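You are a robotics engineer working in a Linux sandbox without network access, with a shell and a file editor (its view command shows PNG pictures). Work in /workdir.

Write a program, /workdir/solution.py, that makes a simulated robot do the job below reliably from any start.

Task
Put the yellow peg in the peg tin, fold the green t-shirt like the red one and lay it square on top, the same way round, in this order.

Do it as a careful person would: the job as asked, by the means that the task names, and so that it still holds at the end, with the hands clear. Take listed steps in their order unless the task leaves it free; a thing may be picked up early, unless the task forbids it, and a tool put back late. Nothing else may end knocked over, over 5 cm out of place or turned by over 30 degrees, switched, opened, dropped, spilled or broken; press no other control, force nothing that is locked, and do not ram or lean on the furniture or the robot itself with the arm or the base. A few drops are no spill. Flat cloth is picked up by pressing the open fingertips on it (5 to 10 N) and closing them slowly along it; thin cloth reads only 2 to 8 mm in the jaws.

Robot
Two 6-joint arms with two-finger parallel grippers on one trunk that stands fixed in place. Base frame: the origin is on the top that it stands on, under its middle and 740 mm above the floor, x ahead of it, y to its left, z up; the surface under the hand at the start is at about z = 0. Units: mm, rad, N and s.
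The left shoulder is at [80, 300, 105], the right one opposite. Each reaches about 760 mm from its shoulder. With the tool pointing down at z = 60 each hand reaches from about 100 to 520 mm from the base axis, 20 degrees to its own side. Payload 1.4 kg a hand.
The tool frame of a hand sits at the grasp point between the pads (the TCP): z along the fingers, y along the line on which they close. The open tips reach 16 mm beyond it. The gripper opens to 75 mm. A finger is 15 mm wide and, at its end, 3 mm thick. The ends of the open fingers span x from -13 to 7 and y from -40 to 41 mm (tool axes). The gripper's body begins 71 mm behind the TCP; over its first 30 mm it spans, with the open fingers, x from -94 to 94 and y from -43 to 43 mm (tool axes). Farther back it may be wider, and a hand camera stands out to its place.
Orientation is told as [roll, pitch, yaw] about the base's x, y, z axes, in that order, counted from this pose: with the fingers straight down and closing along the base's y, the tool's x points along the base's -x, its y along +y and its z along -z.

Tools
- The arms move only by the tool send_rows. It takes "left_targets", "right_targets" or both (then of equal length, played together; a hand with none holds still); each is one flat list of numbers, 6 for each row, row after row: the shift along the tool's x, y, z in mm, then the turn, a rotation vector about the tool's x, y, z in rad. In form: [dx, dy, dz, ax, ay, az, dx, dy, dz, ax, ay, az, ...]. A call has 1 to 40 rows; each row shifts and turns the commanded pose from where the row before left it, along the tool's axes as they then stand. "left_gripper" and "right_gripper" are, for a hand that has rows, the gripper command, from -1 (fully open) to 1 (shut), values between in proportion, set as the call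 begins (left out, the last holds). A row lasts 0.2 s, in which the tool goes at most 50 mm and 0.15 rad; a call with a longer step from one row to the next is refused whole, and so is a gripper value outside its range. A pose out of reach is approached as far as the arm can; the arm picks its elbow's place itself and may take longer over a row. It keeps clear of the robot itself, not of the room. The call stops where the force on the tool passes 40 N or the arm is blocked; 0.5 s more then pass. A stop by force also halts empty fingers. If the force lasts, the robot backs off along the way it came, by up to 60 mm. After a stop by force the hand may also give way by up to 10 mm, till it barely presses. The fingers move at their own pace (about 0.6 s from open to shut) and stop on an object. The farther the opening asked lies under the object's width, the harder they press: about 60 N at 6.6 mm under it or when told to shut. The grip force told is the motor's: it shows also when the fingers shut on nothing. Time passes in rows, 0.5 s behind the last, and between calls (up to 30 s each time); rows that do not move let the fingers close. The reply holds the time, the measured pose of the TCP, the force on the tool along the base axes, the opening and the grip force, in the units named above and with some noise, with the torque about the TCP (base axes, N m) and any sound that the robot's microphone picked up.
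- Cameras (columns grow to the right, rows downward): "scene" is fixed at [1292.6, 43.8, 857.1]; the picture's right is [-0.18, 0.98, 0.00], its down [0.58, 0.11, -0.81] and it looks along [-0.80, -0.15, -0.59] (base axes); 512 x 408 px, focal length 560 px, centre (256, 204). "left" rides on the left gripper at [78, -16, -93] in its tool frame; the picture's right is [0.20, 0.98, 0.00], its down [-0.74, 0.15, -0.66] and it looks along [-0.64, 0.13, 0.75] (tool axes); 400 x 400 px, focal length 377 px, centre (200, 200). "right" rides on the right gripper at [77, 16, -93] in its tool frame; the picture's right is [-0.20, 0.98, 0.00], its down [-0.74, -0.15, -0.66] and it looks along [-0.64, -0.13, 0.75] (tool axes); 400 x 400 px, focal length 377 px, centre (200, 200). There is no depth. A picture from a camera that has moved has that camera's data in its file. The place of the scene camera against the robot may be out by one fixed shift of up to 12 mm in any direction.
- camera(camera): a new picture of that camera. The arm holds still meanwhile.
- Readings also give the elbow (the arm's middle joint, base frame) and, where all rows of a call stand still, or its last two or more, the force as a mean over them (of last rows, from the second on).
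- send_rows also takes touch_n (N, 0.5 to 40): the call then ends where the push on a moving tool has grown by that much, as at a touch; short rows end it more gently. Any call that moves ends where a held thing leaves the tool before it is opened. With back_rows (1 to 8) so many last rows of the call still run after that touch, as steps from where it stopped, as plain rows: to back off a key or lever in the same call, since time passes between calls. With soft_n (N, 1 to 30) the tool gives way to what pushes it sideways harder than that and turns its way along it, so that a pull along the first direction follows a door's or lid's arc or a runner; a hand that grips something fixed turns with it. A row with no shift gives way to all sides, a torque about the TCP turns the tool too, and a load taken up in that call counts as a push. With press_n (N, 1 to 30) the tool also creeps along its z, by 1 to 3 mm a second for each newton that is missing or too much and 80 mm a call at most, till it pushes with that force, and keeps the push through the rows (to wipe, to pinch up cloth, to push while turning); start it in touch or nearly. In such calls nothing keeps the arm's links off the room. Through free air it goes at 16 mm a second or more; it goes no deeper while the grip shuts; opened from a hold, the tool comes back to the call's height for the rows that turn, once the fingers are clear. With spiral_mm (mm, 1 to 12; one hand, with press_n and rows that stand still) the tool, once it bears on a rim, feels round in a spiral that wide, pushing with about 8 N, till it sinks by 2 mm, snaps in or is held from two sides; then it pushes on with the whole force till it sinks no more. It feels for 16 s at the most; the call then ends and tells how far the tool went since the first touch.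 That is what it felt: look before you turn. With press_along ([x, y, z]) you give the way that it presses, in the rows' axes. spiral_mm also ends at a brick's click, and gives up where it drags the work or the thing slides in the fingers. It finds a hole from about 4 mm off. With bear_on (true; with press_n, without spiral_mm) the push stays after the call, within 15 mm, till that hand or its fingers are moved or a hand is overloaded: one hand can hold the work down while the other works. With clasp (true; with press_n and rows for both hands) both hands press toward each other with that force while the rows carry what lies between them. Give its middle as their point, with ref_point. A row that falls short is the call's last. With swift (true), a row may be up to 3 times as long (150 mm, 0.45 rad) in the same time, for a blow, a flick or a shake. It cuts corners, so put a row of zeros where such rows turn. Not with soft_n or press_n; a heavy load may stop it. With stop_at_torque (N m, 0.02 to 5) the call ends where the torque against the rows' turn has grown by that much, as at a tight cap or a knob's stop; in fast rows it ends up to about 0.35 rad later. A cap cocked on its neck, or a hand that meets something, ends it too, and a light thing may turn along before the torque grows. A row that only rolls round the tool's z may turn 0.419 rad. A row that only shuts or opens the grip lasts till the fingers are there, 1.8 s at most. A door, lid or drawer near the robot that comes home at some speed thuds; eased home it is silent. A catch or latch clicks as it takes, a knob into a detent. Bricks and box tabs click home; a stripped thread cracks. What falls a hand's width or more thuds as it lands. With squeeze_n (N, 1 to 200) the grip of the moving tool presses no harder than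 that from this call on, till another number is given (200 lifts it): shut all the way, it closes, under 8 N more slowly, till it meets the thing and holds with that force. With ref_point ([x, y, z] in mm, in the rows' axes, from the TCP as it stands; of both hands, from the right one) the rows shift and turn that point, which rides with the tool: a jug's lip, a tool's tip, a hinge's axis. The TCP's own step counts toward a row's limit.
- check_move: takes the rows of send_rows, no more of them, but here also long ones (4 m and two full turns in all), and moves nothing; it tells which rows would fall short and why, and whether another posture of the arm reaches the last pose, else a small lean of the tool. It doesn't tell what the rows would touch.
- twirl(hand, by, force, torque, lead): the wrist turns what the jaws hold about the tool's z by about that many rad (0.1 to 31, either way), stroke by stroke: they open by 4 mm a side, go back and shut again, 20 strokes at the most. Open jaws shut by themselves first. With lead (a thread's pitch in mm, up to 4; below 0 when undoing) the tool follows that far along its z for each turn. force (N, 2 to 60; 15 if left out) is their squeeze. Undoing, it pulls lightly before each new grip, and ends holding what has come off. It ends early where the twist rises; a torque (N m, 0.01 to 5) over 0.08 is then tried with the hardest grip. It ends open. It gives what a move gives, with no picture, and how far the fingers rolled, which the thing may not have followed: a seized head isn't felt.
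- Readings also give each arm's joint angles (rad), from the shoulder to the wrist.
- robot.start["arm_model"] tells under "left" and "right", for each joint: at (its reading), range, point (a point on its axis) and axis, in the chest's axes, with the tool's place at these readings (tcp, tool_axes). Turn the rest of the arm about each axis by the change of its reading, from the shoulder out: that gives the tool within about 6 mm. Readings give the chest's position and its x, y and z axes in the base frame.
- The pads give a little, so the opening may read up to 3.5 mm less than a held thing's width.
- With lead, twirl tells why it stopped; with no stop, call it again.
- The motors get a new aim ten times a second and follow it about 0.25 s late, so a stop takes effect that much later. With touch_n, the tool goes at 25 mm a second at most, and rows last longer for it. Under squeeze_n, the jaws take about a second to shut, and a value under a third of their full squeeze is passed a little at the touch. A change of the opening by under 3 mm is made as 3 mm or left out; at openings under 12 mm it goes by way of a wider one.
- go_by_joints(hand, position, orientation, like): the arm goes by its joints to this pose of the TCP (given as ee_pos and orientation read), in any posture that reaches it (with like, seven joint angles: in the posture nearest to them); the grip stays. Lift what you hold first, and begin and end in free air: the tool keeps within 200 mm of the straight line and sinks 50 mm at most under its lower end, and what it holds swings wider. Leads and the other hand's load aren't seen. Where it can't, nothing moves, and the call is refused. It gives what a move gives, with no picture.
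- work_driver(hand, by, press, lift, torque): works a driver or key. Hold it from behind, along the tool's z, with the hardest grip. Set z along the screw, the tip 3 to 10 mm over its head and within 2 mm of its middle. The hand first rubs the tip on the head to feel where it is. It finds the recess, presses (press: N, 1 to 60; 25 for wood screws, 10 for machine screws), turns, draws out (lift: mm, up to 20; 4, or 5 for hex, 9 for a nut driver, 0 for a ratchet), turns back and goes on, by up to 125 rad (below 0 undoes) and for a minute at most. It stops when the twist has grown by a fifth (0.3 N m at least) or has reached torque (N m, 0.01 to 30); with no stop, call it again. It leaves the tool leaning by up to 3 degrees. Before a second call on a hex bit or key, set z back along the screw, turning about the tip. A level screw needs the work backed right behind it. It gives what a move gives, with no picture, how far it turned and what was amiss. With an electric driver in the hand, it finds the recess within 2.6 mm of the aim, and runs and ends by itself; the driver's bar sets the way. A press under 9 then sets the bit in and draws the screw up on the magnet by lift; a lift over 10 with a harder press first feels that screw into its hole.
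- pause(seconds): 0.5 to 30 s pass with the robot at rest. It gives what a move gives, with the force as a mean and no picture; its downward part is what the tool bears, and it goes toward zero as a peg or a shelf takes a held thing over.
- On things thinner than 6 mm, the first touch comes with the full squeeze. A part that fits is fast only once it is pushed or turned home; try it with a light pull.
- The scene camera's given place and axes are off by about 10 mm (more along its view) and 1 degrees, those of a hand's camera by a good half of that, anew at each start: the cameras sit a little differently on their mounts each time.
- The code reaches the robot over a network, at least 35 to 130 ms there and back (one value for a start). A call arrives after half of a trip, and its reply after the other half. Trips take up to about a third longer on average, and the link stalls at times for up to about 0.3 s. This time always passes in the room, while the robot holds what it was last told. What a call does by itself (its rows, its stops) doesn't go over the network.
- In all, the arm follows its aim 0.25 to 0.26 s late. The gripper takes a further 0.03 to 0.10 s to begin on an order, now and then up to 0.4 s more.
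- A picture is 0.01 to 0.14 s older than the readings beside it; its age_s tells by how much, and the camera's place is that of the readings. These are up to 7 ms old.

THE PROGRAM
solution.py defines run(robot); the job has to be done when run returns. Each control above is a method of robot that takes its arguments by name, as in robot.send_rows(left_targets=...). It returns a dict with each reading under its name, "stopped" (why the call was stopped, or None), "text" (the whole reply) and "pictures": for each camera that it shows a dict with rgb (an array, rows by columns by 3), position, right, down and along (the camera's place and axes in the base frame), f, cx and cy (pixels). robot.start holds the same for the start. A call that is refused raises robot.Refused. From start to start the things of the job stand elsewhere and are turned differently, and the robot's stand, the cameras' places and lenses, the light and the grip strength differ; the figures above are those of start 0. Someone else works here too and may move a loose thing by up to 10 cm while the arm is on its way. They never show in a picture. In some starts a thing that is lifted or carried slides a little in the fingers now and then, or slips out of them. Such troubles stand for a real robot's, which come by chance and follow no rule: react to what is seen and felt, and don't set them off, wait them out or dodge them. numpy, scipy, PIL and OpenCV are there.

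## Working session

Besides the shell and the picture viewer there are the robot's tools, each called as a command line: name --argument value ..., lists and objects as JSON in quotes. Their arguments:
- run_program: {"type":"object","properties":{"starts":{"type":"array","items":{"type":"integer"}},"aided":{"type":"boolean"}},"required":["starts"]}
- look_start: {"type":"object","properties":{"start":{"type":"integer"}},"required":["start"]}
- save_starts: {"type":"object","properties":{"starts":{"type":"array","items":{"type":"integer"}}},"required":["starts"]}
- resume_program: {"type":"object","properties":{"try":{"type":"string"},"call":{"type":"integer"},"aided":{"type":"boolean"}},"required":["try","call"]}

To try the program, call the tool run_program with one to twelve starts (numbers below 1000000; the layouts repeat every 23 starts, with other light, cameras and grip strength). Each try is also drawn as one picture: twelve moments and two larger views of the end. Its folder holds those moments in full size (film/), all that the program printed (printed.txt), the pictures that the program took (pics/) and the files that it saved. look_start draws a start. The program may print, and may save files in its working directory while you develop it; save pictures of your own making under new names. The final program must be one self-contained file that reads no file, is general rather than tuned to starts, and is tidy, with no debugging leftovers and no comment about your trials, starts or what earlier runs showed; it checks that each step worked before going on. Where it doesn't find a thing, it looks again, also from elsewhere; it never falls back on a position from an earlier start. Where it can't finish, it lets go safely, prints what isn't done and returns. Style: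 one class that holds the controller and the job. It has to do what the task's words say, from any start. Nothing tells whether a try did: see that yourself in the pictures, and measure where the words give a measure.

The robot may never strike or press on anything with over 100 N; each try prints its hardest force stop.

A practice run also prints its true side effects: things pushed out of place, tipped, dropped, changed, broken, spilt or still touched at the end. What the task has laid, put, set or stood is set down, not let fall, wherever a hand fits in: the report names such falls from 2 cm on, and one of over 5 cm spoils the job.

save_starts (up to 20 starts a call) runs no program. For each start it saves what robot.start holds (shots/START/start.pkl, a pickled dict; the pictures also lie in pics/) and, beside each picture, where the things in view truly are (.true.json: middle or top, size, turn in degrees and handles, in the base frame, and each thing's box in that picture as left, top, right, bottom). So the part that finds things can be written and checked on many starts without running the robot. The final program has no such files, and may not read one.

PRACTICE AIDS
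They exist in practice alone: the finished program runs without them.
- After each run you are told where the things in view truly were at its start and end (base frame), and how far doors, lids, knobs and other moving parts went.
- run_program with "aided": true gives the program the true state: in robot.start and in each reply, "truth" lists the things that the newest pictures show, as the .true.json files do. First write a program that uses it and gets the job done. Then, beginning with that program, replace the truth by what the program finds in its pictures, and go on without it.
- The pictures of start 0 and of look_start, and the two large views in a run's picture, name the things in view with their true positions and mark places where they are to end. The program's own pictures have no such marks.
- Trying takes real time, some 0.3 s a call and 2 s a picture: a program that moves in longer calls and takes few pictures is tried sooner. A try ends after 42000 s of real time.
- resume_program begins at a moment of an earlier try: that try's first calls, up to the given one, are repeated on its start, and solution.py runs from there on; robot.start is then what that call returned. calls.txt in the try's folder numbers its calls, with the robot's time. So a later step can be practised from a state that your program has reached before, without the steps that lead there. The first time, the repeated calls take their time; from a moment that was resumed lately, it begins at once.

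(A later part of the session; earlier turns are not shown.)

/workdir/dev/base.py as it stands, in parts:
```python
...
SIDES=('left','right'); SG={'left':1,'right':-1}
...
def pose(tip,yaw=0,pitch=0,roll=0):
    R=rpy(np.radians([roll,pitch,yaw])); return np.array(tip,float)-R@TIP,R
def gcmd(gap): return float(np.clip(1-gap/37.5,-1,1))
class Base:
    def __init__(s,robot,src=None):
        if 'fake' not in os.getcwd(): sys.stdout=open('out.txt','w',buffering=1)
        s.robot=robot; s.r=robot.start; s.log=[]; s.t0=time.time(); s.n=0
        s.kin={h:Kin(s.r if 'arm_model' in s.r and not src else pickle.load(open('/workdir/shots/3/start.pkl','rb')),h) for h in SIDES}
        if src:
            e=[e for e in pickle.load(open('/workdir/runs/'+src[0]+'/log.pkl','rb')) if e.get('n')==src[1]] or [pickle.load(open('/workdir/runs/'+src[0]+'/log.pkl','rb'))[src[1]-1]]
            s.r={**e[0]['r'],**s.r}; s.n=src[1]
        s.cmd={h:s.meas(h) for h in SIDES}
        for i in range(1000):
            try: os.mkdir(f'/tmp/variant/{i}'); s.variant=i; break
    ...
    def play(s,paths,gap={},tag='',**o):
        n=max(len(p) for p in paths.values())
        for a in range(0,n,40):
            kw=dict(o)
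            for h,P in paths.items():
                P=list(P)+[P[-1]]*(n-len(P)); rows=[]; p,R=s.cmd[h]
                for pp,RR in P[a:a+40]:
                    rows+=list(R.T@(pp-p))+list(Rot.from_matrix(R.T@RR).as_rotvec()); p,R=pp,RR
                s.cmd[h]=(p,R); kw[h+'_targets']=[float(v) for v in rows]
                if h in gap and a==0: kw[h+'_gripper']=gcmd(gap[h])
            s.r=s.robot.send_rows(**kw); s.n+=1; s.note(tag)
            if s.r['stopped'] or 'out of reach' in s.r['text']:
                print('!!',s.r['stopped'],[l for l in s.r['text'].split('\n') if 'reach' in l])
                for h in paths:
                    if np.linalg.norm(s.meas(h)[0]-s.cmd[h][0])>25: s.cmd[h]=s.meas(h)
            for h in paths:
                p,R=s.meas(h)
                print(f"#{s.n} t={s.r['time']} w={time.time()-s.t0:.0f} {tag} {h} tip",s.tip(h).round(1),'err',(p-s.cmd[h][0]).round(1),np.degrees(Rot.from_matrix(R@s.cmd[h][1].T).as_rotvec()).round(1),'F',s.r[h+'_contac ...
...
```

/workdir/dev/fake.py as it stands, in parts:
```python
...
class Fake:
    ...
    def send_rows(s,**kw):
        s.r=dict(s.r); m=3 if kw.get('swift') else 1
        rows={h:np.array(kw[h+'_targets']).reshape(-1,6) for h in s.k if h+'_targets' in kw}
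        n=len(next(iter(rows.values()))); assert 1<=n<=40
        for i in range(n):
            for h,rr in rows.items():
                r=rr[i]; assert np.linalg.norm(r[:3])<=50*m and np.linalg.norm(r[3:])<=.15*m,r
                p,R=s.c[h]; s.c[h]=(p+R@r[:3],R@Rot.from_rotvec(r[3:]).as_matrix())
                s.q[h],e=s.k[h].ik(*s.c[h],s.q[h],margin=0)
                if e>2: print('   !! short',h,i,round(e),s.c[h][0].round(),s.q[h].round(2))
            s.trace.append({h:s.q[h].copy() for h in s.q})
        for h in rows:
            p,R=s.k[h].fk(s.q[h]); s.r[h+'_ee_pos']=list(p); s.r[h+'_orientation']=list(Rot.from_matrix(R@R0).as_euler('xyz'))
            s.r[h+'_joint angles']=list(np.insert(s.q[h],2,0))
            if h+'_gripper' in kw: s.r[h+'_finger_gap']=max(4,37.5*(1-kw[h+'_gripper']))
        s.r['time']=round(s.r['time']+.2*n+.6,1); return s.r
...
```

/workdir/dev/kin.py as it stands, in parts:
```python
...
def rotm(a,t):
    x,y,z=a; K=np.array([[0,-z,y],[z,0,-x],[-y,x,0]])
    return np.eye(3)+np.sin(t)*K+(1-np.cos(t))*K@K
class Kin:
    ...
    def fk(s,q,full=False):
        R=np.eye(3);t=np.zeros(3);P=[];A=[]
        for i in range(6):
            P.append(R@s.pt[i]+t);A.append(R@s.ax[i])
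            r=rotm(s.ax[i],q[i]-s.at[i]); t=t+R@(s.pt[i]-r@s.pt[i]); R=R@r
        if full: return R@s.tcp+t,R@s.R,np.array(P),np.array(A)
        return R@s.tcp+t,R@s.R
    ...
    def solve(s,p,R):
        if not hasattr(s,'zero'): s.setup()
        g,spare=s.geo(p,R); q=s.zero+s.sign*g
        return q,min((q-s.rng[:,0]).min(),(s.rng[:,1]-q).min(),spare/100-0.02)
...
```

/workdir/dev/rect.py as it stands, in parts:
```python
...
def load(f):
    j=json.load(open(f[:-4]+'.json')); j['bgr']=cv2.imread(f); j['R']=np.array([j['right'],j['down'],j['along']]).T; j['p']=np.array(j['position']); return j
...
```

resume_program --try "010_start187" --call 22 --aided true

```text
start 187: the program ran to its end; ended at 90 s after 32 calls; force stops 0; side effects: none; picture: runs/012_start187/film.png
truly, at the start (base frame, mm): yellow peg middle [563.0, -205.0, 8.0], turned -58.0 degrees; camp tin top [492.0, -324.0, 4.0], turned 95.0 degrees; green t-shirt middle [296.0, 48.0, 2.0], its own corners (two of the hem, then the upper outer ends) [[532.0, 208.0, 2.0], [523.0, -125.0, 2.0], [174.0, -201.0, 3.0], [189.0, 303.0, 2.0]], the middle of its top edge [93.0, 54.0, 2.0], 100% lying open; dolly peg middle [487.0, -343.0, 12.0], turned 5.0 degrees; peg tin middle [492.0, -324.0, 18.0], turned 95.0 degrees; dolly peg middle [501.0, -361.0, 12.0], turned -175.0 degrees; folded red t-shirt middle [444.0, 461.0, 31.0], turned 104.0 degrees; folded blue t-shirt middle [442.0, 463.0, 10.0], turned 102.0 degrees; battery charger middle [440.0, -680.0, 150.0], turned -90.0 degrees
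truly, at the end (base frame, mm): yellow peg middle [563.0, -205.0, 8.0], turned -58.0 degrees; camp tin top [492.0, -324.0, 4.0], turned 95.0 degrees; green t-shirt middle [387.0, 131.0, 10.0], its own corners (two of the hem, then the upper outer ends) [[431.0, 260.0, 17.0], [502.0, 267.0, 7.0], [307.0, 93.0, 24.0], [391.0, 41.0, 19.0]], the middle of its top edge [309.0, -17.0, 2.0], 43% lying open; folded red t-shirt middle [444.0, 461.0, 31.0], turned 104.0 degrees; folded blue t-shirt middle [442.0, 463.0, 10.0], turned 102.0 degrees
```

resume_program --try "010_start187" --call 22 --aided true

```text
start 187: the program ran to its end; ended at 90 s after 32 calls; force stops 0; side effects: none; picture: runs/013_start187/film.png
truly, at the start (base frame, mm): yellow peg middle [563.0, -205.0, 8.0], turned -58.0 degrees; camp tin top [492.0, -324.0, 4.0], turned 95.0 degrees; green t-shirt middle [296.0, 48.0, 2.0], its own corners (two of the hem, then the upper outer ends) [[532.0, 208.0, 2.0], [523.0, -125.0, 2.0], [174.0, -201.0, 3.0], [189.0, 303.0, 2.0]], the middle of its top edge [93.0, 54.0, 2.0], 100% lying open; dolly peg middle [487.0, -343.0, 12.0], turned 5.0 degrees; peg tin middle [492.0, -324.0, 18.0], turned 95.0 degrees; dolly peg middle [501.0, -361.0, 12.0], turned -175.0 degrees; folded red t-shirt middle [444.0, 461.0, 31.0], turned 104.0 degrees; folded blue t-shirt middle [442.0, 463.0, 10.0], turned 102.0 degrees; battery charger middle [440.0, -680.0, 150.0], turned -90.0 degrees
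truly, at the end (base frame, mm): yellow peg middle [563.0, -205.0, 8.0], turned -58.0 degrees; camp tin top [492.0, -324.0, 4.0], turned 95.0 degrees; green t-shirt middle [388.0, 134.0, 10.0], its own corners (two of the hem, then the upper outer ends) [[422.0, 280.0, 17.0], [491.0, 287.0, 7.0], [310.0, 87.0, 21.0], [396.0, 43.0, 20.0]], the middle of its top edge [321.0, -21.0, 2.0], 43% lying open; folded red t-shirt middle [444.0, 461.0, 31.0], turned 104.0 degrees; folded blue t-shirt middle [442.0, 463.0, 10.0], turned 102.0 degrees
```

```bash
cd /workdir; for d in $(ls -dt runs/* | head -2); do echo $d; cut -c1-170 $d/out.txt;  cat $d/printed.txt | tail; done
```

```text
runs/013_start187
variant 1 18:02:25
frame [91. 63.] -2.3
#24 t=48.4 w=7 go left tip [429.8  54.4  66.4] err [-0.8  5.2 -3.6] [-0.4  0.5 -0.3] F [-8.5, 6.3, -4.2] gap 75.1 
#25 t=50.1 w=21 press left tip [431.5  46.9   5.1] err [ 0.7 -2.3 13.1] [-0.4 -0.4 -0. ] F [7.3, -3.6, 7.7] gap 74.9 
#26 t=52.1 w=59 slide left tip [486.   38.3  68.3] err [ -4.3  -3.4 -11.5] [1.2 1.5 0.1] F [1.0, -1.4, -1.6] gap 75.1 
   shirt [[560.0, 78.0, 8.0], [546.0, -7.0, 7.0], [219.0, 115.0, 24.0], [217.0, 23.0, 21.0]] neck [126.0, 59.0, 2.0] top 26.0 open 0.52
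frame [126.  59.] -3.2
#28 t=55.1 w=67 go left tip [212.9 149.7  69.9] err [-0.4 -3.   0.1] [1.4 0.5 1. ] F [2.5, -0.8, 1.8] gap 46.1 
#29 t=57.9 w=72 go right tip [205.7 -46.7  72.2] err [ 2.9 -3.4  2.1] [ 0.2 -0.9 -0.6] F [0.1, 0.3, 1.0] gap 46.3 
!! stopped in row 5 (left hand): the arm was blocked (arm near the other arm); the commanded pose is now the measured one ['left hand out of reach, approached as far as t
#30 t=59.4 w=76 press left tip [165.5 136.4  54.4] err [0. 0. 0.] [0. 0. 0.] F [-2.2, 1.2, -2.2] gap 46.1 stopped in row 5 (left hand): the arm was blocked (arm near the 
#30 t=59.4 w=76 press right tip [157.6 -19.8  59.3] err [0. 0. 0.] [0. 0. 0.] F [-0.8, 0.2, -0.5] gap 46.3 stopped in row 5 (left hand): the arm was blocked (arm near the
!! None ['left hand out of reach, approached as far as the arm can: row 2 (row 2: the arm would meet the other arm; short by 31.0 mm and 0.0 rad)']
#33 t=61.0 w=93 close left tip [155.6 127.9  25.6] err [0. 0. 0.] [0. 0. 0.] F [1.5, 1.0, 0.9] gap 0.0 
#33 t=61.0 w=93 close right tip [139.7  -3.4   8.8] err [ 5.3  5.5 17.2] [ 2.6 -0.9  0.1] F [2.0, -0.9, 10.1] gap 0.0 
!! None ['left hand out of reach, approached as far as the arm can: row 1 (row 1: the arm would meet the other arm; short by 16.0 mm and 0.0 rad)', 'right hand out of rea
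#34 t=61.7 w=108 arc left tip [153.9 127.9  23.8] err [0. 0. 0.] [0. 0. 0.] F [0.6, 1.0, 1.6] gap 0.0 
#34 t=61.7 w=108 arc right tip [139.3  -4.8   9.4] err [0. 0. 0.] [0. 0. 0.] F [2.1, -1.8, 2.4] gap 0.0 
#36 t=65.0 w=135 arc left tip [538.3 103.4  24. ] err [-0.9 -1.   2.1] [ 0.3 -0.4 -0.2] F [-12.0, 3.7, -0.6] gap 0.0 
#36 t=65.0 w=135 arc right tip [527.1 -37.6  24.6] err [-4.5 -5.8  2.8] [-1.7  0.1 -0.3] F [-4.9, -1.0, 0.7] gap 0.0 
#39 t=67.2 w=168 release left tip [547.7 193.5  84.1] err [ 3.6 -0.9 -5.8] [ 0.6 -0.   0.2] F [10.6, -1.8, 2.3] gap 20.0 
#39 t=67.2 w=168 release right tip [ 524.5 -122.7   77.7] err [ -1.9  -0.8 -12. ] [-2.3  1.4 -0.2] F [8.6, 2.8, 2.1] gap 20.0 
#40 t=70.2 w=176 away left tip [302.  328.9 131.1] err [ 2.1 -1.   1.1] [ 0.2  0.4 -0.9] F [4.5, 0.8, 4.3] gap 20.0 
#41 t=73.8 w=186 view right tip [ 273.8 -127.9  388.9] err [1.5 9.5 0.2] [-0.8  1.1 -0.3] F [1.1, 0.2, 0.6] gap 74.9 
   shirt [[559.0, 78.0, 8.0], [546.0, -7.0, 7.0], [219.0, 116.0, 24.0], [216.0, 23.0, 21.0]] neck [127.0, 60.0, 2.0] top 25.0 open 0.52
{'name': 'green t-shirt', 'centre': [326.0, 52.0, 7.0], 'corners': [[133.0, -26.0, 9.0], [549.0, -44.0, 2.0], [560.0, 133.0, 3.0], [138.0, 150.0, 6.0]], 'top_z': 25.0, 'o
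#44 t=77.7 w=196 go left tip [325.7  54.1  67.9] err [-0.3  2.2 -2.1] [-0.2 -0.   0.6] F [-5.3, 6.6, -2.1] gap 74.5 
#45 t=79.4 w=212 press left tip [327.7  49.    6.5] err [ 1.6 -3.  12.5] [-0.3 -0.5 -0.4] F [-1.6, 1.9, 7.4] gap 74.5 
#46 t=82.4 w=283 turn left tip [332.6 106.6   4.1] err [-4.9 -4.2 10.1] [-0.2  1.4 -2. ] F [-1.5, 0.1, 4.0] gap 74.5 
   shirt [[509.0, 111.0, 17.0], [544.0, 63.0, 7.0], [232.0, 110.0, 22.0], [237.0, 17.0, 20.0]] neck [144.0, 47.0, 2.0] top 27.0 open 0.48
#48 t=85.4 w=355 turn left tip [350.6 154.2   4.9] err [  0.5 -14.9  11. ] [-2.9 -0.  -2.7] F [-0.9, -3.1, 5.8] gap 74.5 
   shirt [[424.0, 274.0, 17.0], [492.0, 283.0, 7.0], [313.0, 88.0, 22.0], [393.0, 41.0, 20.0]] neck [317.0, -20.0, 2.0] top 48.0 open 0.43
#50 t=86.8 w=385 up left tip [351.2 166.8  84.4] err [ 1.4 -3.2 -5.6] [ 0.1  1.  -1.4] F [-2.3, -0.6, -2.0] gap 74.5 
#51 t=89.0 w=391 away left tip [305.  328.1 131. ] err [ 5.2 -2.1  1.1] [ 0.8  0.9 -0.3] F [1.8, -0.3, 1.9] gap 74.5 
#52 t=90.2 w=394 view right tip [218.7 -68.4 399.8] err [ 1.6  8.4 -4.7] [-2.2  1.2 -0.4] F [2.1, -2.1, -6.1] gap 74.9 
   shirt [[422.0, 280.0, 17.0], [491.0, 287.0, 7.0], [310.0, 87.0, 21.0], [396.0, 43.0, 20.0]] neck [321.0, -21.0, 2.0] top 49.0 open 0.43
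runs/012_start187
variant 0 17:54:03
frame [91. 63.] -2.3
#24 t=48.4 w=7 go left tip [430.   54.2  67.1] err [-0.6  5.  -2.9] [-0.6  0.3 -0.3] F [-8.6, 6.4, -4.2] gap 75.1 
#25 t=50.1 w=24 press left tip [430.4  47.5   5. ] err [-0.4 -1.7 13. ] [-0.4 -0.4  0.1] F [5.6, -2.4, 8.0] gap 74.9 
#26 t=52.1 w=55 slide left tip [486.4  37.5  67.2] err [ -3.9  -4.2 -12.6] [1.2 1.5 0.1] F [-5.7, 2.4, -4.1] gap 75.1 
   shirt [[559.0, 80.0, 8.0], [546.0, -1.0, 7.0], [218.0, 114.0, 24.0], [216.0, 22.0, 21.0]] neck [126.0, 59.0, 2.0] top 25.0 open 0.52
frame [126.  59.] -2.6
#28 t=55.1 w=62 go left tip [211.8 149.9  70.1] err [-0.5 -3.6  0.3] [1.5 0.5 0.9] F [2.9, -0.6, 1.9] gap 46.1 
#29 t=57.9 w=68 go right tip [206.3 -45.   74.2] err [ 2.5 -2.5  4.1] [ 0.5 -1.1 -0.3] F [0.6, 0.2, 1.8] gap 46.3 
!! stopped in row 5 (left hand): the arm was blocked (arm near the other arm); the commanded pose is now the measured one ['left hand out of reach, approached as far as t
#30 t=59.4 w=72 press left tip [162.7 136.5  53.7] err [0. 0. 0.] [0. 0. 0.] F [-2.3, 0.6, -1.5] gap 46.1 stopped in row 5 (left hand): the arm was blocked (arm near the 
#30 t=59.4 w=72 press right tip [155.9 -18.7  57.1] err [0. 0. 0.] [0. 0. 0.] F [-0.6, 1.4, -0.4] gap 46.3 stopped in row 5 (left hand): the arm was blocked (arm near the
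!! None ['left hand out of reach, approached as far as the arm can: row 2 (row 2: the arm would meet the other arm; short by 29.0 mm and 0.0 rad)']
#33 t=61.0 w=89 close left tip [153.8 128.4  25.7] err [0. 0. 0.] [0. 0. 0.] F [0.7, 0.6, 1.3] gap 0.0 
#33 t=61.0 w=89 close right tip [139.9  -3.9   9.1] err [ 4.9  5.  17.6] [ 2.3 -0.7  0.2] F [1.9, -1.1, 9.7] gap 0.0 
!! None ['left hand out of reach, approached as far as the arm can: row 1 (row 1: the arm would meet the other arm; short by 15.0 mm and 0.017 rad)', 'right hand out of r
#34 t=61.7 w=107 arc left tip [153.  128.7  24.7] err [0. 0. 0.] [0. 0. 0.] F [1.8, 1.0, 2.5] gap 0.0 
#34 t=61.7 w=107 arc right tip [139.9  -5.1  10.2] err [0. 0. 0.] [0. 0. 0.] F [0.9, -1.9, 1.0] gap 0.0 
#36 t=64.5 w=156 arc left tip [534.7 109.1  21.6] err [-3.9  0.7 -0.3] [ 0.8  0.2 -0.1] F [-11.5, 3.9, 0.1] gap 0.0 
#36 t=64.5 w=156 arc right tip [529.2 -32.9  24.6] err [-3.3 -4.8  2.8] [-1.7 -0.1 -0.4] F [-4.5, -2.2, -0.3] gap 0.0 
#39 t=66.8 w=190 release left tip [545.  195.6  83.5] err [ 2.3 -2.7 -6.4] [0.7 0.3 0.1] F [-1.9, -1.0, -1.3] gap 20.0 
#39 t=66.8 w=190 release right tip [ 524.5 -120.4   74.9] err [ -3.5  -2.2 -14.8] [-2.5  1.8 -0.3] F [-2.4, -0.6, -3.2] gap 20.0 
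#40 t=70.0 w=198 away left tip [301.4 328.  131.3] err [ 1.5 -1.9  1.4] [ 0.1  0.6 -1. ] F [2.9, 0.7, 1.5] gap 20.0 
#41 t=73.5 w=208 view right tip [ 272.7 -127.4  389.3] err [ 0.9  8.7 -0.3] [-0.6  1.1 -0. ] F [0.9, 1.3, 3.6] gap 74.9 
   shirt [[559.0, 80.0, 8.0], [546.0, -1.0, 7.0], [219.0, 113.0, 24.0], [220.0, 14.0, 20.0]] neck [130.0, 54.0, 2.0] top 25.0 open 0.51
{'name': 'green t-shirt', 'centre': [327.0, 52.0, 7.0], 'corners': [[138.0, 144.0, 6.0], [137.0, -26.0, 3.0], [552.0, -42.0, 4.0], [559.0, 135.0, 3.0]], 'top_z': 25.0, 'o
#44 t=77.4 w=218 go left tip [326.5  53.6  68. ] err [-0.5  1.7 -2. ] [-0.1  0.1  0.4] F [-1.1, 1.7, -0.4] gap 74.5 
#45 t=79.0 w=230 press left tip [329.7  48.9   7.4] err [ 2.6 -3.   7.4] [-0.5 -0.5 -0.3] F [0.8, -1.6, 4.8] gap 74.5 
#46 t=81.9 w=293 turn left tip [336.2 107.    5.7] err [-2.  -4.   5.7] [ 0.2  0.7 -1.8] F [1.2, -1.9, 2.9] gap 74.5 
   shirt [[507.0, 96.0, 17.0], [545.0, 57.0, 7.0], [236.0, 110.0, 23.0], [240.0, 13.0, 20.0]] neck [146.0, 49.0, 2.0] top 27.0 open 0.47
#48 t=84.9 w=401 turn left tip [353.  160.3   6.2] err [ 2.9 -9.2  6.3] [-1.4 -0.1 -1.8] F [2.4, -2.6, 3.1] gap 74.5 
   shirt [[436.0, 254.0, 17.0], [504.0, 263.0, 7.0], [313.0, 97.0, 27.0], [392.0, 42.0, 20.0]] neck [308.0, -14.0, 2.0] top 47.0 open 0.42
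#50 t=86.1 w=442 up left tip [349.9 166.7  85.2] err [ 0.1 -3.3 -4.8] [ 0.3  1.1 -1. ] F [-1.0, -0.4, -2.9] gap 74.5 
#51 t=88.3 w=451 away left tip [305.2 328.3 131.4] err [ 5.3 -1.8  1.4] [ 0.6  0.5 -0.4] F [3.7, -0.3, 2.5] gap 74.5 
#52 t=89.5 w=454 view right tip [218.5 -70.3 399.7] err [ 1.4  6.5 -4.8] [-2.2  1.2 -0.4] F [3.5, -2.0, -5.9] gap 74.9 
   shirt [[431.0, 260.0, 17.0], [502.0, 267.0, 7.0], [307.0, 93.0, 24.0], [391.0, 41.0, 19.0]] neck [309.0, -17.0, 2.0] top 47.0 open 0.43
```

```bash
cd /workdir; cp solution.py dev/exp_fold.py; cat > solution.py <<'E'
import sys; sys.path.insert(0,'/workdir/dev')
from base import *
class J(Base):
    def check(s,PP):
        kw={}
        for h,P in PP.items():
            rows=[]; p,R=s.cmd[h]
            for pp,RR in P: rows+=list(R.T@(pp-p))+list(Rot.from_matrix(R.T@RR).as_rotvec()); p,R=pp,RR
            kw[h+'_targets']=[float(v) for v in rows]
        return s.robot.check_move(**kw)['text']
    def go(s):
        rng=np.random.default_rng(s.start); out=[]; t0=time.time()
        home={h:pose([330,330*SG[h],110],-40*SG[h],-15) for h in SIDES}
        while time.time()-t0<420:
            x,yc,z=rng.uniform(90,560),rng.uniform(-20,220),rng.choice([5,5,rng.uniform(5,230)]); a=rng.choice([0,0,rng.uniform(-70,70)])
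            half=rng.uniform(50,130); n=np.array([-np.sin(np.radians(a)),np.cos(np.radians(a)),0]); mode=rng.choice(3); PP={}; Q={}
            for h in SIDES:
                tip=np.array([x,yc,z])+SG[h]*half*n
                yaw,pitch,roll=[(a-90*SG[h],-rng.uniform(0,40),rng.uniform(-10,10)),(a,rng.uniform(-30,5),-SG[h]*rng.uniform(0,50)),(a-SG[h]*rng.uniform(-30,150),rng.uniform(-35,5),rng.uniform(-25,25))][mode]
                P=pose(tip,yaw,pitch,roll); q,m=s.kin[h].solve(*P); Q[h]=q
                if m<0.03: break
                q0=s.kin[h].solve(*home[h])[0]; PP[h]=[home[h]]+[s.kin[h].fk(q0+(q-q0)*w) for w in (.4,.7,1)]
            else: out.append((Q,s.check(PP)))
        pickle.dump(out,open('coll.pkl','wb')); print(len(out))
def run(robot): J(robot).go()
E
```

```text
(no output)
```

run_program --starts '[3,26]' --aided true

```text
start 3: the program ran to its end; ended at 81 s after 728 calls; force stops 0; side effects: none; picture: runs/014_start3/film.png
truly, at the start (base frame, mm): yellow peg middle [563.0, -205.0, 8.0], turned -58.0 degrees; camp tin top [492.0, -324.0, 4.0], turned 95.0 degrees; green t-shirt middle [296.0, 48.0, 2.0], its own corners (two of the hem, then the upper outer ends) [[532.0, 208.0, 2.0], [523.0, -125.0, 2.0], [174.0, -201.0, 3.0], [189.0, 303.0, 2.0]], the middle of its top edge [93.0, 54.0, 2.0], 100% lying open; dolly peg middle [487.0, -343.0, 12.0], turned 5.0 degrees; peg tin middle [492.0, -324.0, 18.0], turned 95.0 degrees; dolly peg middle [501.0, -361.0, 12.0], turned -175.0 degrees; folded red t-shirt middle [444.0, 461.0, 31.0], turned 104.0 degrees; folded blue t-shirt middle [442.0, 463.0, 10.0], turned 102.0 degrees; lamp battery middle [270.0, -620.0, 141.0], turned 94.0 degrees; battery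 charger middle [440.0, -680.0, 150.0], turned -90.0 degrees; lamp battery middle [270.0, -700.0, 141.0], turned 97.0 degrees
truly, at the end (base frame, mm): yellow peg middle [563.0, -205.0, 8.0], turned -58.0 degrees; camp tin top [492.0, -324.0, 4.0], turned 95.0 degrees; green t-shirt middle [296.0, 48.0, 2.0], its own corners (two of the hem, then the upper outer ends) [[532.0, 208.0, 2.0], [523.0, -125.0, 2.0], [174.0, -201.0, 3.0], [189.0, 303.0, 2.0]], the middle of its top edge [93.0, 54.0, 2.0], 100% lying open; dolly peg middle [487.0, -343.0, 12.0], turned 5.0 degrees; peg tin middle [492.0, -324.0, 18.0], turned 95.0 degrees; dolly peg middle [501.0, -361.0, 12.0], turned -175.0 degrees; folded red t-shirt middle [444.0, 461.0, 31.0], turned 104.0 degrees; folded blue t-shirt middle [442.0, 463.0, 10.0], turned 102.0 degrees; lamp battery middle [270.0, -620.0, 141.0], turned 94.0 degrees; battery charger middle [440.0, -680.0, 150.0], turned -90.0 degrees; lamp battery middle [270.0, -700.0, 141.0], turned 97.0 degrees

start 26: the program ran to its end; ended at 80 s after 675 calls; force stops 0; side effects: none; picture: runs/014_start26/film.png
truly, at the start (base frame, mm): yellow peg middle [563.0, -205.0, 8.0], turned -58.0 degrees; camp tin top [492.0, -324.0, 4.0], turned 95.0 degrees; green t-shirt middle [296.0, 48.0, 2.0], its own corners (two of the hem, then the upper outer ends) [[532.0, 208.0, 2.0], [523.0, -125.0, 2.0], [174.0, -201.0, 3.0], [189.0, 303.0, 2.0]], the middle of its top edge [93.0, 54.0, 2.0], 100% lying open; dolly peg middle [487.0, -343.0, 12.0], turned 5.0 degrees; peg tin middle [492.0, -324.0, 18.0], turned 95.0 degrees; dolly peg middle [501.0, -361.0, 12.0], turned -175.0 degrees; folded red t-shirt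 middle [444.0, 461.0, 31.0], turned 104.0 degrees; folded blue t-shirt middle [442.0, 463.0, 10.0], turned 102.0 degrees; lamp battery middle [270.0, -620.0, 141.0], turned 94.0 degrees; battery charger middle [440.0, -680.0, 150.0], turned -90.0 degrees; lamp battery middle [270.0, -700.0, 141.0], turned 97.0 degrees
truly, at the end (base frame, mm): yellow peg middle [563.0, -205.0, 8.0], turned -58.0 degrees; camp tin top [492.0, -324.0, 4.0], turned 95.0 degrees; green t-shirt middle [296.0, 48.0, 2.0], its own corners (two of the hem, then the upper outer ends) [[532.0, 208.0, 2.0], [523.0, -125.0, 2.0], [174.0, -201.0, 3.0], [189.0, 303.0, 2.0]], the middle of its top edge [93.0, 54.0, 2.0], 100% lying open; dolly peg middle [487.0, -343.0, 12.0], turned 5.0 degrees; peg tin middle [492.0, -324.0, 18.0], turned 95.0 degrees; dolly peg middle [501.0, -361.0, 12.0], turned -175.0 degrees; folded red t-shirt middle [444.0, 461.0, 31.0], turned 104.0 degrees; folded blue t-shirt middle [442.0, 463.0, 10.0], turned 102.0 degrees; lamp battery middle [270.0, -620.0, 141.0], turned 94.0 degrees; battery charger middle [440.0, -680.0, 150.0], turned -90.0 degrees; lamp battery middle [270.0, -700.0, 141.0], turned 97.0 degrees
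```

```bash
cd /workdir; python3 - <<'E'
import pickle,glob,collections,re
D=sum((pickle.load(open(f,'rb')) for f in glob.glob('runs/014*/coll.pkl')),[])
print(len(D)); C=collections.Counter()
for Q,t in D: C[tuple(re.findall(r'(left|right) hand would fall short: row ([\d, ]+) \(row \d+: ([^;)]*)',t))]+=1
for k,v in C.most_common(25): print(v,k)
st=pickle.load(open('shots/3/start.pkl','rb')); print(st['arm_model']['left'])
E
```

```text
1403
1031 ()
105 (('left', '4', "the arm would meet the robot's body"),)
74 (('left', '3, 4', "the arm would meet the robot's body"),)
66 (('left', '4', 'the arm would meet the other arm'), ('right', '4', 'the arm would meet the other arm'))
40 (('right', '4', 'the arm would meet the other arm'),)
19 (('right', '4', "the arm would meet the robot's body"),)
17 (('left', '4', "the arm would meet the robot's body"), ('right', '4', 'the arm would meet the other arm'))
15 (('left', '4', 'the arm would meet the other arm'),)
12 (('left', '3, 4', "the arm would meet the robot's body"), ('right', '4', "the arm would meet the robot's body"))
10 (('left', '4', "the arm would meet the robot's body"), ('right', '4', "the arm would meet the robot's body"))
10 (('left', '3, 4', "the arm would meet the robot's body"), ('right', '4', 'the arm would meet the other arm'))
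1 (('left', '4', 'the arm would meet the other arm'), ('right', '4', "the arm would meet the robot's body"))
1 (('left', '3, 4', 'the arm would meet the other arm'), ('right', '4', "the arm would meet the robot's body"))
1 (('left', '4', 'the arm would meet the other arm'), ('right', '3, 4', 'the arm would meet the other arm'))
1 (('left', '3, 4', 'the arm would meet the other arm'), ('right', '4', 'the arm would meet the other arm'))
{'at': [0.00925, 0.43406, 0.0, 1.31196, 1.39766, 1.56399, 0.00942], 'range': [[-2.58309, 3.01942], [-1.53589, 2.05949], [0.0, 0.0], [0.03491, 3.05433], [-1.53589, 1.53589], [0.03491, 3.10669], [-2.05949, 2.05949]], 'point': [[60.0, 300.0, -40.9], [80.0, 299.8, 0.0], [80.0, 299.8, 0.0], [191.0, 298.8, 239.6], [442.7, 296.5, 255.9], [482.1, 296.1, 181.8], [442.5, 296.2, 146.6]], 'axis': [[0.0, 0.0, -1.0], [0.0092, 1.0, 0.0], [0.0, 0.0, 0.0], [0.0092, 1.0, 0.0], [0.0092, 1.0, 0.0], [1.0, -0.0092, -0.0021], [0.0022, 0.0068, 1.0]], 'slides': [False, False, False, False, False, False, False], 'tcp': [398.2, 295.3, 15.7], 'tool_axes': [[-1.0, -0.0002, 0.0022], [-0.0002, 1.0, -0.0068], [-0.0022, -0.0068, -1.0]]}
```

```bash
cd /workdir; cat > dev/coll.py <<'E'
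"""sphere model of the arms, fitted to check_move answers"""
import sys; sys.path.insert(0,'/workdir/dev')
from kin import *
import glob,re,os
st=pickle.load(open('/workdir/shots/3/start.pkl','rb')); K={h:Kin(st,h) for h in('left','right')}
def frames(h,q):
    k=K[h]; R=np.eye(3);t=np.zeros(3);out=[]
    for i in range(6):
        r=rotm(k.ax[i],q[i]-k.at[i]); t=t+R@(k.pt[i]-r@k.pt[i]); R=R@r
        out.append((R@k.pt[i]+t,R))
    out.append((R@k.tcp+t,R@k.R)); return out
kl=K['left']; P=kl.pt
S=[(0,[10,0,-20+50],45),(0,[15,0,50],40)]+[(1,(P[2]-P[1])*w,33) for w in(.2,.4,.6,.8,1)]+[(2,(P[3]-P[2])*w+[0,0,25],33) for w in(.25,.5,.75)]+[(3,[0,0,0],38),(3,[45,0,-60],35),(3,[60,0,-75],30),(5,[0,0,30],33),(5,[0,0,-10],35)]+[(6,p,r) for p,r in(([-70,0,-90],28),([-35,0,-88],35),([0,20,-85],25),([0,-20,-85],25),([40,0,-90],22),([80,0,-95],22),([0,0,-45],28),([0,0,-5],20))]
link=np.array([s[0] for s in S]); X0=np.array([list(s[1])+[s[2]] for s in S],float)
def world(F,X,h):
    c=X[:,:3]*([1,1,1] if h=='left' else [1,-1,1])
    return F[0][:,link]+np.einsum('nsij,sj->nsi',F[1][:,link],c)
def pack(h,Q):
    F=[frames(h,q) for q in Q]; return np.array([[f[0] for f in a] for a in F]),np.array([[f[1] for f in a] for a in F])
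A,B=np.where(link>=3)[0],np.where(link<=1)[0]
def clear(FL,FR,X,pole):
    W=[world(FL,X,'left'),world(FR,X,'right')]; r=X[:,3]; M=np.where(link>=2)[0]
    o=(np.linalg.norm(W[0][:,M,None]-W[1][:,None,M],axis=-1)-r[M,None]-r[M]).reshape(len(W[0]),-1).min(1)
    b=[np.minimum((np.linalg.norm(w[:,A,None]-w[:,None,B],axis=-1)-r[A,None]-r[B]).reshape(len(w),-1).min(1),(np.linalg.norm(w[:,A,:2],axis=-1)-r[A]-pole).min(1)) for w in W]
    return o,b[0],b[1]
def clearance(ql,qr):
    X,pole=MODEL; return [float(v[0]) for v in clear(pack('left',[ql]),pack('right',[qr]),X,pole)]
if __name__=='__main__':
    from scipy.optimize import least_squares
    D=sum((pickle.load(open(f,'rb')) for f in glob.glob('/workdir/runs/*/coll.pkl')),[])
    FL,FR=(pack(h,[d[0][h] for d in D]) for h in K)
    T=[dict((a,c) for a,c in re.findall(r'(left|right) hand would fall short: row [\d, ]+ \(row \d+: ([^;)]*)',d[1])) for d in D]
    yo=np.array([-1 if any('other' in v for v in t.values()) and not any('body' in v for v in t.values()) else 0 if t else 1 for t in T])
    yb=[np.array([1 if h not in t else -1 if 'body' in t[h] else 0 for t in T]) for h in K]
    def res(x):
        o,l,r=clear(FL,FR,x[:-1].reshape(-1,4),x[-1]); y=np.r_[yo,yb[0],yb[1]]; m=np.r_[o,l,r]*y
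        return np.r_[np.sqrt(np.logaddexp(0,-m/3))*(y!=0),(x-x0)/40]
    x0=np.r_[X0.ravel(),45]; x=least_squares(res,x0,max_nfev=25,diff_step=None,x_scale=10).x
    o,l,r=clear(FL,FR,x[:-1].reshape(-1,4),x[-1])
    for n,v,y in(('other',o,yo),('left',l,yb[0]),('right',r,yb[1])): print(n,(y<0).sum(),'wrong',(v*y<0).sum(),np.sort(v[v*y<0]).round())
    print(np.c_[link,x[:-1].reshape(-1,4)].round(),x[-1]); pickle.dump((x[:-1].reshape(-1,4),x[-1]),open('/workdir/dev/coll.pkl','wb'))
else: MODEL=pickle.load(open('/workdir/dev/coll.pkl','rb'))
E
time python3 dev/coll.py
```

```text
other 123 wrong 16 [-23. -11. -10.  -7.  -5.  -4.  -2.  -1.   0.   1.   1.   3.   4.   5.
   6.   7.]
left 228 wrong 26 [-47. -15. -12.  -9.  -9.  -4.  -4.  -2.  -2.  -2.  -1.  -1.  -1.  -0.
   0.   1.   1.   2.   2.   4.   9.  11.  13.  17.  22.  27.]
right 43 wrong 24 [-29. -21. -14. -11.  -9.  -6.  -2.  -2.  -2.  -1.  -0.   1.   2.   2.
   2.   2.   2.   4.   4.   6.   7.  13.  13.  26.]
[[   0.   15.   -8.   25.   63.]
 [   0.   30.  -16.   63.   39.]
 [   1.   33.    5.   37.   48.]
 [   1.   44.   -0.   96.   33.]
 [   1.   67.   -1.  144.   33.]
 [   1.   89.   -1.  192.   33.]
 [   1.  111.   -1.  240.   33.]
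 [   2.   63.   -1.   29.   33.]
 [   2.  126.   -1.   33.   33.]
 [   2.  189.   -2.   37.   33.]
 [   3.    9.  -33.  -34.   20.]
 [   3.   46.    5.  -62.   30.]
 [   3.   67.   -5.  -88.   29.]
 [   5.  -17.   -4.   35.   24.]
 [   5.   15.  -11.  -16.   26.]
 [   6.  -67.  -38.  -85.   20.]
 [   6.  -41.   11.  -81.   32.]
 [   6.  -15.   66.  -69.   17.]
 [   6.   -0.  -41.  -62.   13.]
 [   6.   25.  -11. -104.   14.]
 [   6.   80.  -18. -117.    7.]
 [   6.   -5.   -3.  -46.   24.]
 [   6.   -1.   -1.   -5.   19.]] 34.101591774531634
real	0m43.921s
user	0m38.739s
sys	0m6.875s
```

```bash
cd /workdir; cat > /tmp/a.py <<'E'
import sys; sys.path.insert(0,'/workdir/dev')
from base import *
import coll
K=coll.K
def ev(x,yc,z,lean,dy,half=70):
    Q=[];M=[]
    for h in SIDES:
        q,m=K[h].solve(*pose([x,yc+SG[h]*half,z],-(90+dy)*SG[h],-lean)); Q.append(q); M.append(m)
    if min(M)<0.04: return None
    return coll.clearance(*Q)
for lean,dy in ((18,0),(30,0),(38,0),(30,-25),(30,25)):
    print('lean',lean,'dyaw',dy)
    for yc in (0,50,100,150,190):
        print(f'{yc:4d}',*[(lambda c:'    ---   ' if c is None else f'{c[0]:4.0f}/{min(c[1:]):4.0f} ')(ev(x,yc,0,lean,dy)) for x in range(120,570,40)])
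E
python3 /tmp/a.py
```

```text
lean 18 dyaw 0
   0  -18/  34   -12/  55    -3/  82     5/ 111    14/ 139    22/ 169    29/ 200    36/ 226    40/ 224    40/ 216    40/ 202      ---   
  50  -17/  -8    -9/  22    -0/  56     9/  92    17/ 126    25/ 158    31/ 190    37/ 223    40/ 222    40/ 211      ---        ---   
 100  -10/ -26     1/   9    11/  46    19/  82    26/ 116    32/ 151    37/ 184    40/ 214    40/ 214      ---        ---        ---   
 150    7/ -34    21/ -11    29/  22    34/  59    38/  96    40/ 135    40/ 172    40/ 203      ---        ---        ---        ---   
 190   32/ -59    32/ -27    34/  11    37/  50    40/  90    40/ 129    40/ 164      ---        ---        ---        ---        ---   
lean 30 dyaw 0
   0   66/  18    73/  41    83/  71    89/ 104    89/ 140    89/ 174    89/ 204    89/ 230    89/ 228    89/ 225    89/ 219      ---   
  50   67/ -19    77/  14    87/  50    89/  87    89/ 125    89/ 164    89/ 196    89/ 228    89/ 227    89/ 225    89/ 217      ---   
 100   76/ -23    89/  10    89/  43    89/  74    89/ 109    89/ 146    89/ 183    89/ 213    89/ 226    89/ 224      ---        ---   
 150   89/ -41    89/ -18    89/  17    89/  54    89/  93    89/ 132    89/ 168    89/ 200    89/ 224    89/ 214      ---        ---   
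 190   89/ -53    89/ -27    89/  11    89/  50    89/  89    89/ 126    89/ 158    89/ 191    89/ 220      ---        ---        ---   
lean 38 dyaw 0
   0  122/  17   123/  40   123/  69   123/ 103   123/ 138   123/ 175   123/ 207   123/ 231   122/ 230   122/ 228   122/ 224   122/ 212 
  50  123/ -13   123/  16   123/  51   123/  88   123/ 126   123/ 159   123/ 191   123/ 224   122/ 229   122/ 227   122/ 223      ---   
 100  123/ -30   123/   5   123/  38   123/  71   123/ 106   123/ 143   123/ 180   123/ 210   122/ 227   122/ 224   122/ 221      ---   
 150  123/ -39   123/ -19   123/  16   123/  53   123/  92   123/ 131   123/ 163   123/ 195   122/ 224   122/ 222      ---        ---   
 190     ---        ---     123/  10   123/  48   123/  87   123/ 122   123/ 154   123/ 187   122/ 221   122/ 219      ---        ---   
lean 30 dyaw -25
   0   52/  28    58/  30    58/  45    58/  70    58/ 100    58/ 133    58/ 165    58/ 194    58/ 224    58/ 232    58/ 229    58/ 226 
  50   53/ -20    58/ -16    58/   8    58/  40    58/  75    58/ 113    58/ 151    58/ 182    58/ 213    58/ 231    58/ 230    58/ 222 
 100   57/ -48    58/ -44    58/ -11    58/  26    58/  65    58/ 104    58/ 143    58/ 178    58/ 210    58/ 231    58/ 229      ---   
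 150   58/ -66    58/ -34    58/   4    58/  35    58/  71    58/ 108    58/ 147    58/ 181    58/ 212    58/ 230      ---        ---   
 190   58/ -46    58/ -36    58/  -2    58/  37    58/  76    58/ 116    58/ 155    58/ 189    58/ 219    58/ 216      ---        ---   
lean 30 dyaw 25
   0   55/  61    64/  92    75/ 122    85/ 147    94/ 176    96/ 200    96/ 224    96/ 222    96/ 219    96/ 208      ---        ---   
  50   58/  35    69/  58    79/  83    88/ 113    96/ 146    96/ 170    96/ 197    96/ 221    96/ 218    96/ 205      ---        ---   
 100   71/  -4    83/  21    92/  52    96/  87    96/ 118    96/ 145    96/ 174    96/ 205    96/ 215      ---        ---        ---   
 150   93/ -37    94/  -3    96/  28    96/  62    96/  96    96/ 126    96/ 158    96/ 190      ---        ---        ---        ---   
 190     ---        ---        ---        ---        ---        ---        ---        ---        ---        ---        ---        ---   
```

```bash
cd /workdir; cp dev/exp_fold.py solution.py; python3 - <<'E'
t=open('solution.py').read()
t=t.replace("s.yaw-90*SG[h],-18)","s.yaw-(90+10*(1-min(1,t[0]/200)))*SG[h],-28)").replace("np.array([60.,-8])","np.array([85.,-10])")
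t=t.replace("+[P(1,-8)]+s.line","+[P(1,-8)]*2+s.line")
t=t.replace("""{h:0 for h in SIDES},'close')""","""{h:0 for h in SIDES},'close')
        if min(s.r[h+'_finger_gap'] for h in SIDES)<1: raise SystemExit""")
t=t.replace("def run(robot): J(robot,('010_start187',22)).go()","""def run(robot):
    try: J(robot,('010_start187',22)).go()
    except SystemExit: print('abort')""")
open('solution.py','w').write(t)
p='dev/base.py'; t=open(p).read()
t=t.replace("                for h in paths:\n                    if np.linalg.norm(s.meas","                if s.strict: raise SystemExit\n                for h in paths:\n                    if np.linalg.norm(s.meas").replace("class Base:\n","class Base:\n    strict=True\n")
open(p,'w').write(t)
p='dev/fake.py'; t=open(p).read()
t=t.replace("            s.trace.append(","            c=coll.clearance(s.q['left'],s.q['right'])\n            if min(c)<10: print('   !! near',i,np.round(c))\n            s.trace.append(").replace("from kin import *","from kin import *\nimport coll")
open(p,'w').write(t)
E
rm -rf /tmp/variant; python3 dev/fake.py 3 | grep -v 'shirt' | cut -c1-70; mkdir /tmp/variant
```

```text
===== 3
variant 0 18:21:50
frame [93. 54.] -1.6
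#24 t=2.0 w=0 go left tip [432.9  44.2  70. ] err [-0.  0.  0.] [ 0. -
#25 t=3.8 w=0 press left tip [432.9  44.2  -8. ] err [-0. -0.  0.] [-0
#26 t=6.4 w=0 slide left tip [517.9  34.2  80. ] err [0. 0. 0.] [ 0. -
frame [93. 54.] -1.6
#28 t=9.6 w=0 go left tip [177.8 149.6  69.9] err [ 0. -0. -0.] [-0. -
#29 t=12.8 w=0 go right tip [172.2 -46.3  70. ] err [0. 0. 0.] [-0.  0
   !! near 3 [47.  3. 11.]
   !! near 4 [47. -5. 11.]
   !! near 5 [47. -9. 11.]
   !! near 6 [47. -8. 11.]
   !! near 7 [47. -6. 11.]
#30 t=15.0 w=0 press left tip [106.9 121.6  -8. ] err [-0.  0.  0.] [-
#30 t=15.0 w=0 press right tip [103.  -14.3  -8. ] err [-0. -0. -0.] [
   !! near 0 [47. -6. 11.]
   !! near 1 [47. -6. 11.]
   !! near 2 [47. -5. 11.]
   !! near 3 [47. -5. 11.]
#33 t=16.4 w=0 close left tip [106.9 121.6  -8.8] err [-0.  0.  0.] [-
#33 t=16.4 w=0 close right tip [103.  -14.3  -8.8] err [-0. -0. -0.] [
   !! near 0 [47. -8. 11.]
   !! near 1 [48. -3. 15.]
#34 t=19.2 w=0 arc left tip [405.3 113.1  80.6] err [0. 0. 0.] [ 0.  0
#34 t=19.2 w=0 arc right tip [401.4 -22.9  80.7] err [0. 0. 0.] [0. 0.
#36 t=20.8 w=0 arc left tip [504.8 110.2  22. ] err [0. 0. 0.] [ 0.  0
#36 t=20.8 w=0 arc right tip [500.9 -25.7  22.1] err [0.  0.  0.1] [0.
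#39 t=23.0 w=0 release left tip [507.4 200.2  90. ] err [0. 0. 0.] [ 0
#39 t=23.0 w=0 release right tip [ 498.3 -115.7   90.1] err [0.  0.  0
#40 t=26.0 w=0 away left tip [300. 330. 130.] err [-0.  0.  0.] [0. 0.
#41 t=29.8 w=0 view right tip [ 262.6 -130.7  379.1] err [-0.1  0.1 -0
#44 t=33.6 w=0 go left tip [296.  48.  70.] err [-0.  0.  0.] [0. 0. 0
#45 t=35.2 w=0 press left tip [296.  48.   0.] err [-0.  0.  0.] [ 0. 
#46 t=38.2 w=0 turn left tip [323. 109.   0.] err [-0.  0.  0.] [-0. -
#48 t=41.2 w=0 turn left tip [350. 170.  -0.] err [-0.  0. -0.] [ 0. -
#50 t=42.4 w=0 up left tip [350. 170.  90.] err [-0.  0. -0.] [ 0. -0.
#51 t=44.6 w=0 away left tip [300. 330. 130.] err [ 0.  0. -0.] [ 0. -
#52 t=45.6 w=0 view right tip [217.2 -76.3 404.9] err [-0.1  0.1 -0. ]
```

resume_program --try "010_start187" --call 22 --aided true

```text
start 187: the program ran to its end; ended at 93 s after 32 calls; force stops 0; side effects: none; picture: runs/015_start187/film.png
truly, at the start (base frame, mm): yellow peg middle [563.0, -205.0, 8.0], turned -58.0 degrees; camp tin top [492.0, -324.0, 4.0], turned 95.0 degrees; green t-shirt middle [296.0, 48.0, 2.0], its own corners (two of the hem, then the upper outer ends) [[532.0, 208.0, 2.0], [523.0, -125.0, 2.0], [174.0, -201.0, 3.0], [189.0, 303.0, 2.0]], the middle of its top edge [93.0, 54.0, 2.0], 100% lying open; dolly peg middle [487.0, -343.0, 12.0], turned 5.0 degrees; peg tin middle [492.0, -324.0, 18.0], turned 95.0 degrees; dolly peg middle [501.0, -361.0, 12.0], turned -175.0 degrees; folded red t-shirt middle [444.0, 461.0, 31.0], turned 104.0 degrees; folded blue t-shirt middle [442.0, 463.0, 10.0], turned 102.0 degrees; battery charger middle [440.0, -680.0, 150.0], turned -90.0 degrees
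truly, at the end (base frame, mm): yellow peg middle [563.0, -205.0, 8.0], turned -58.0 degrees; camp tin top [492.0, -324.0, 4.0], turned 95.0 degrees; green t-shirt middle [368.0, 180.0, 12.0], its own corners (two of the hem, then the upper outer ends) [[263.0, 171.0, 9.0], [297.0, 249.0, 6.0], [339.0, 134.0, 9.0], [356.0, 230.0, 15.0]], the middle of its top edge [262.0, 208.0, 2.0], 27% lying open; folded red t-shirt middle [444.0, 461.0, 31.0], turned 104.0 degrees; folded blue t-shirt middle [442.0, 463.0, 10.0], turned 102.0 degrees
```

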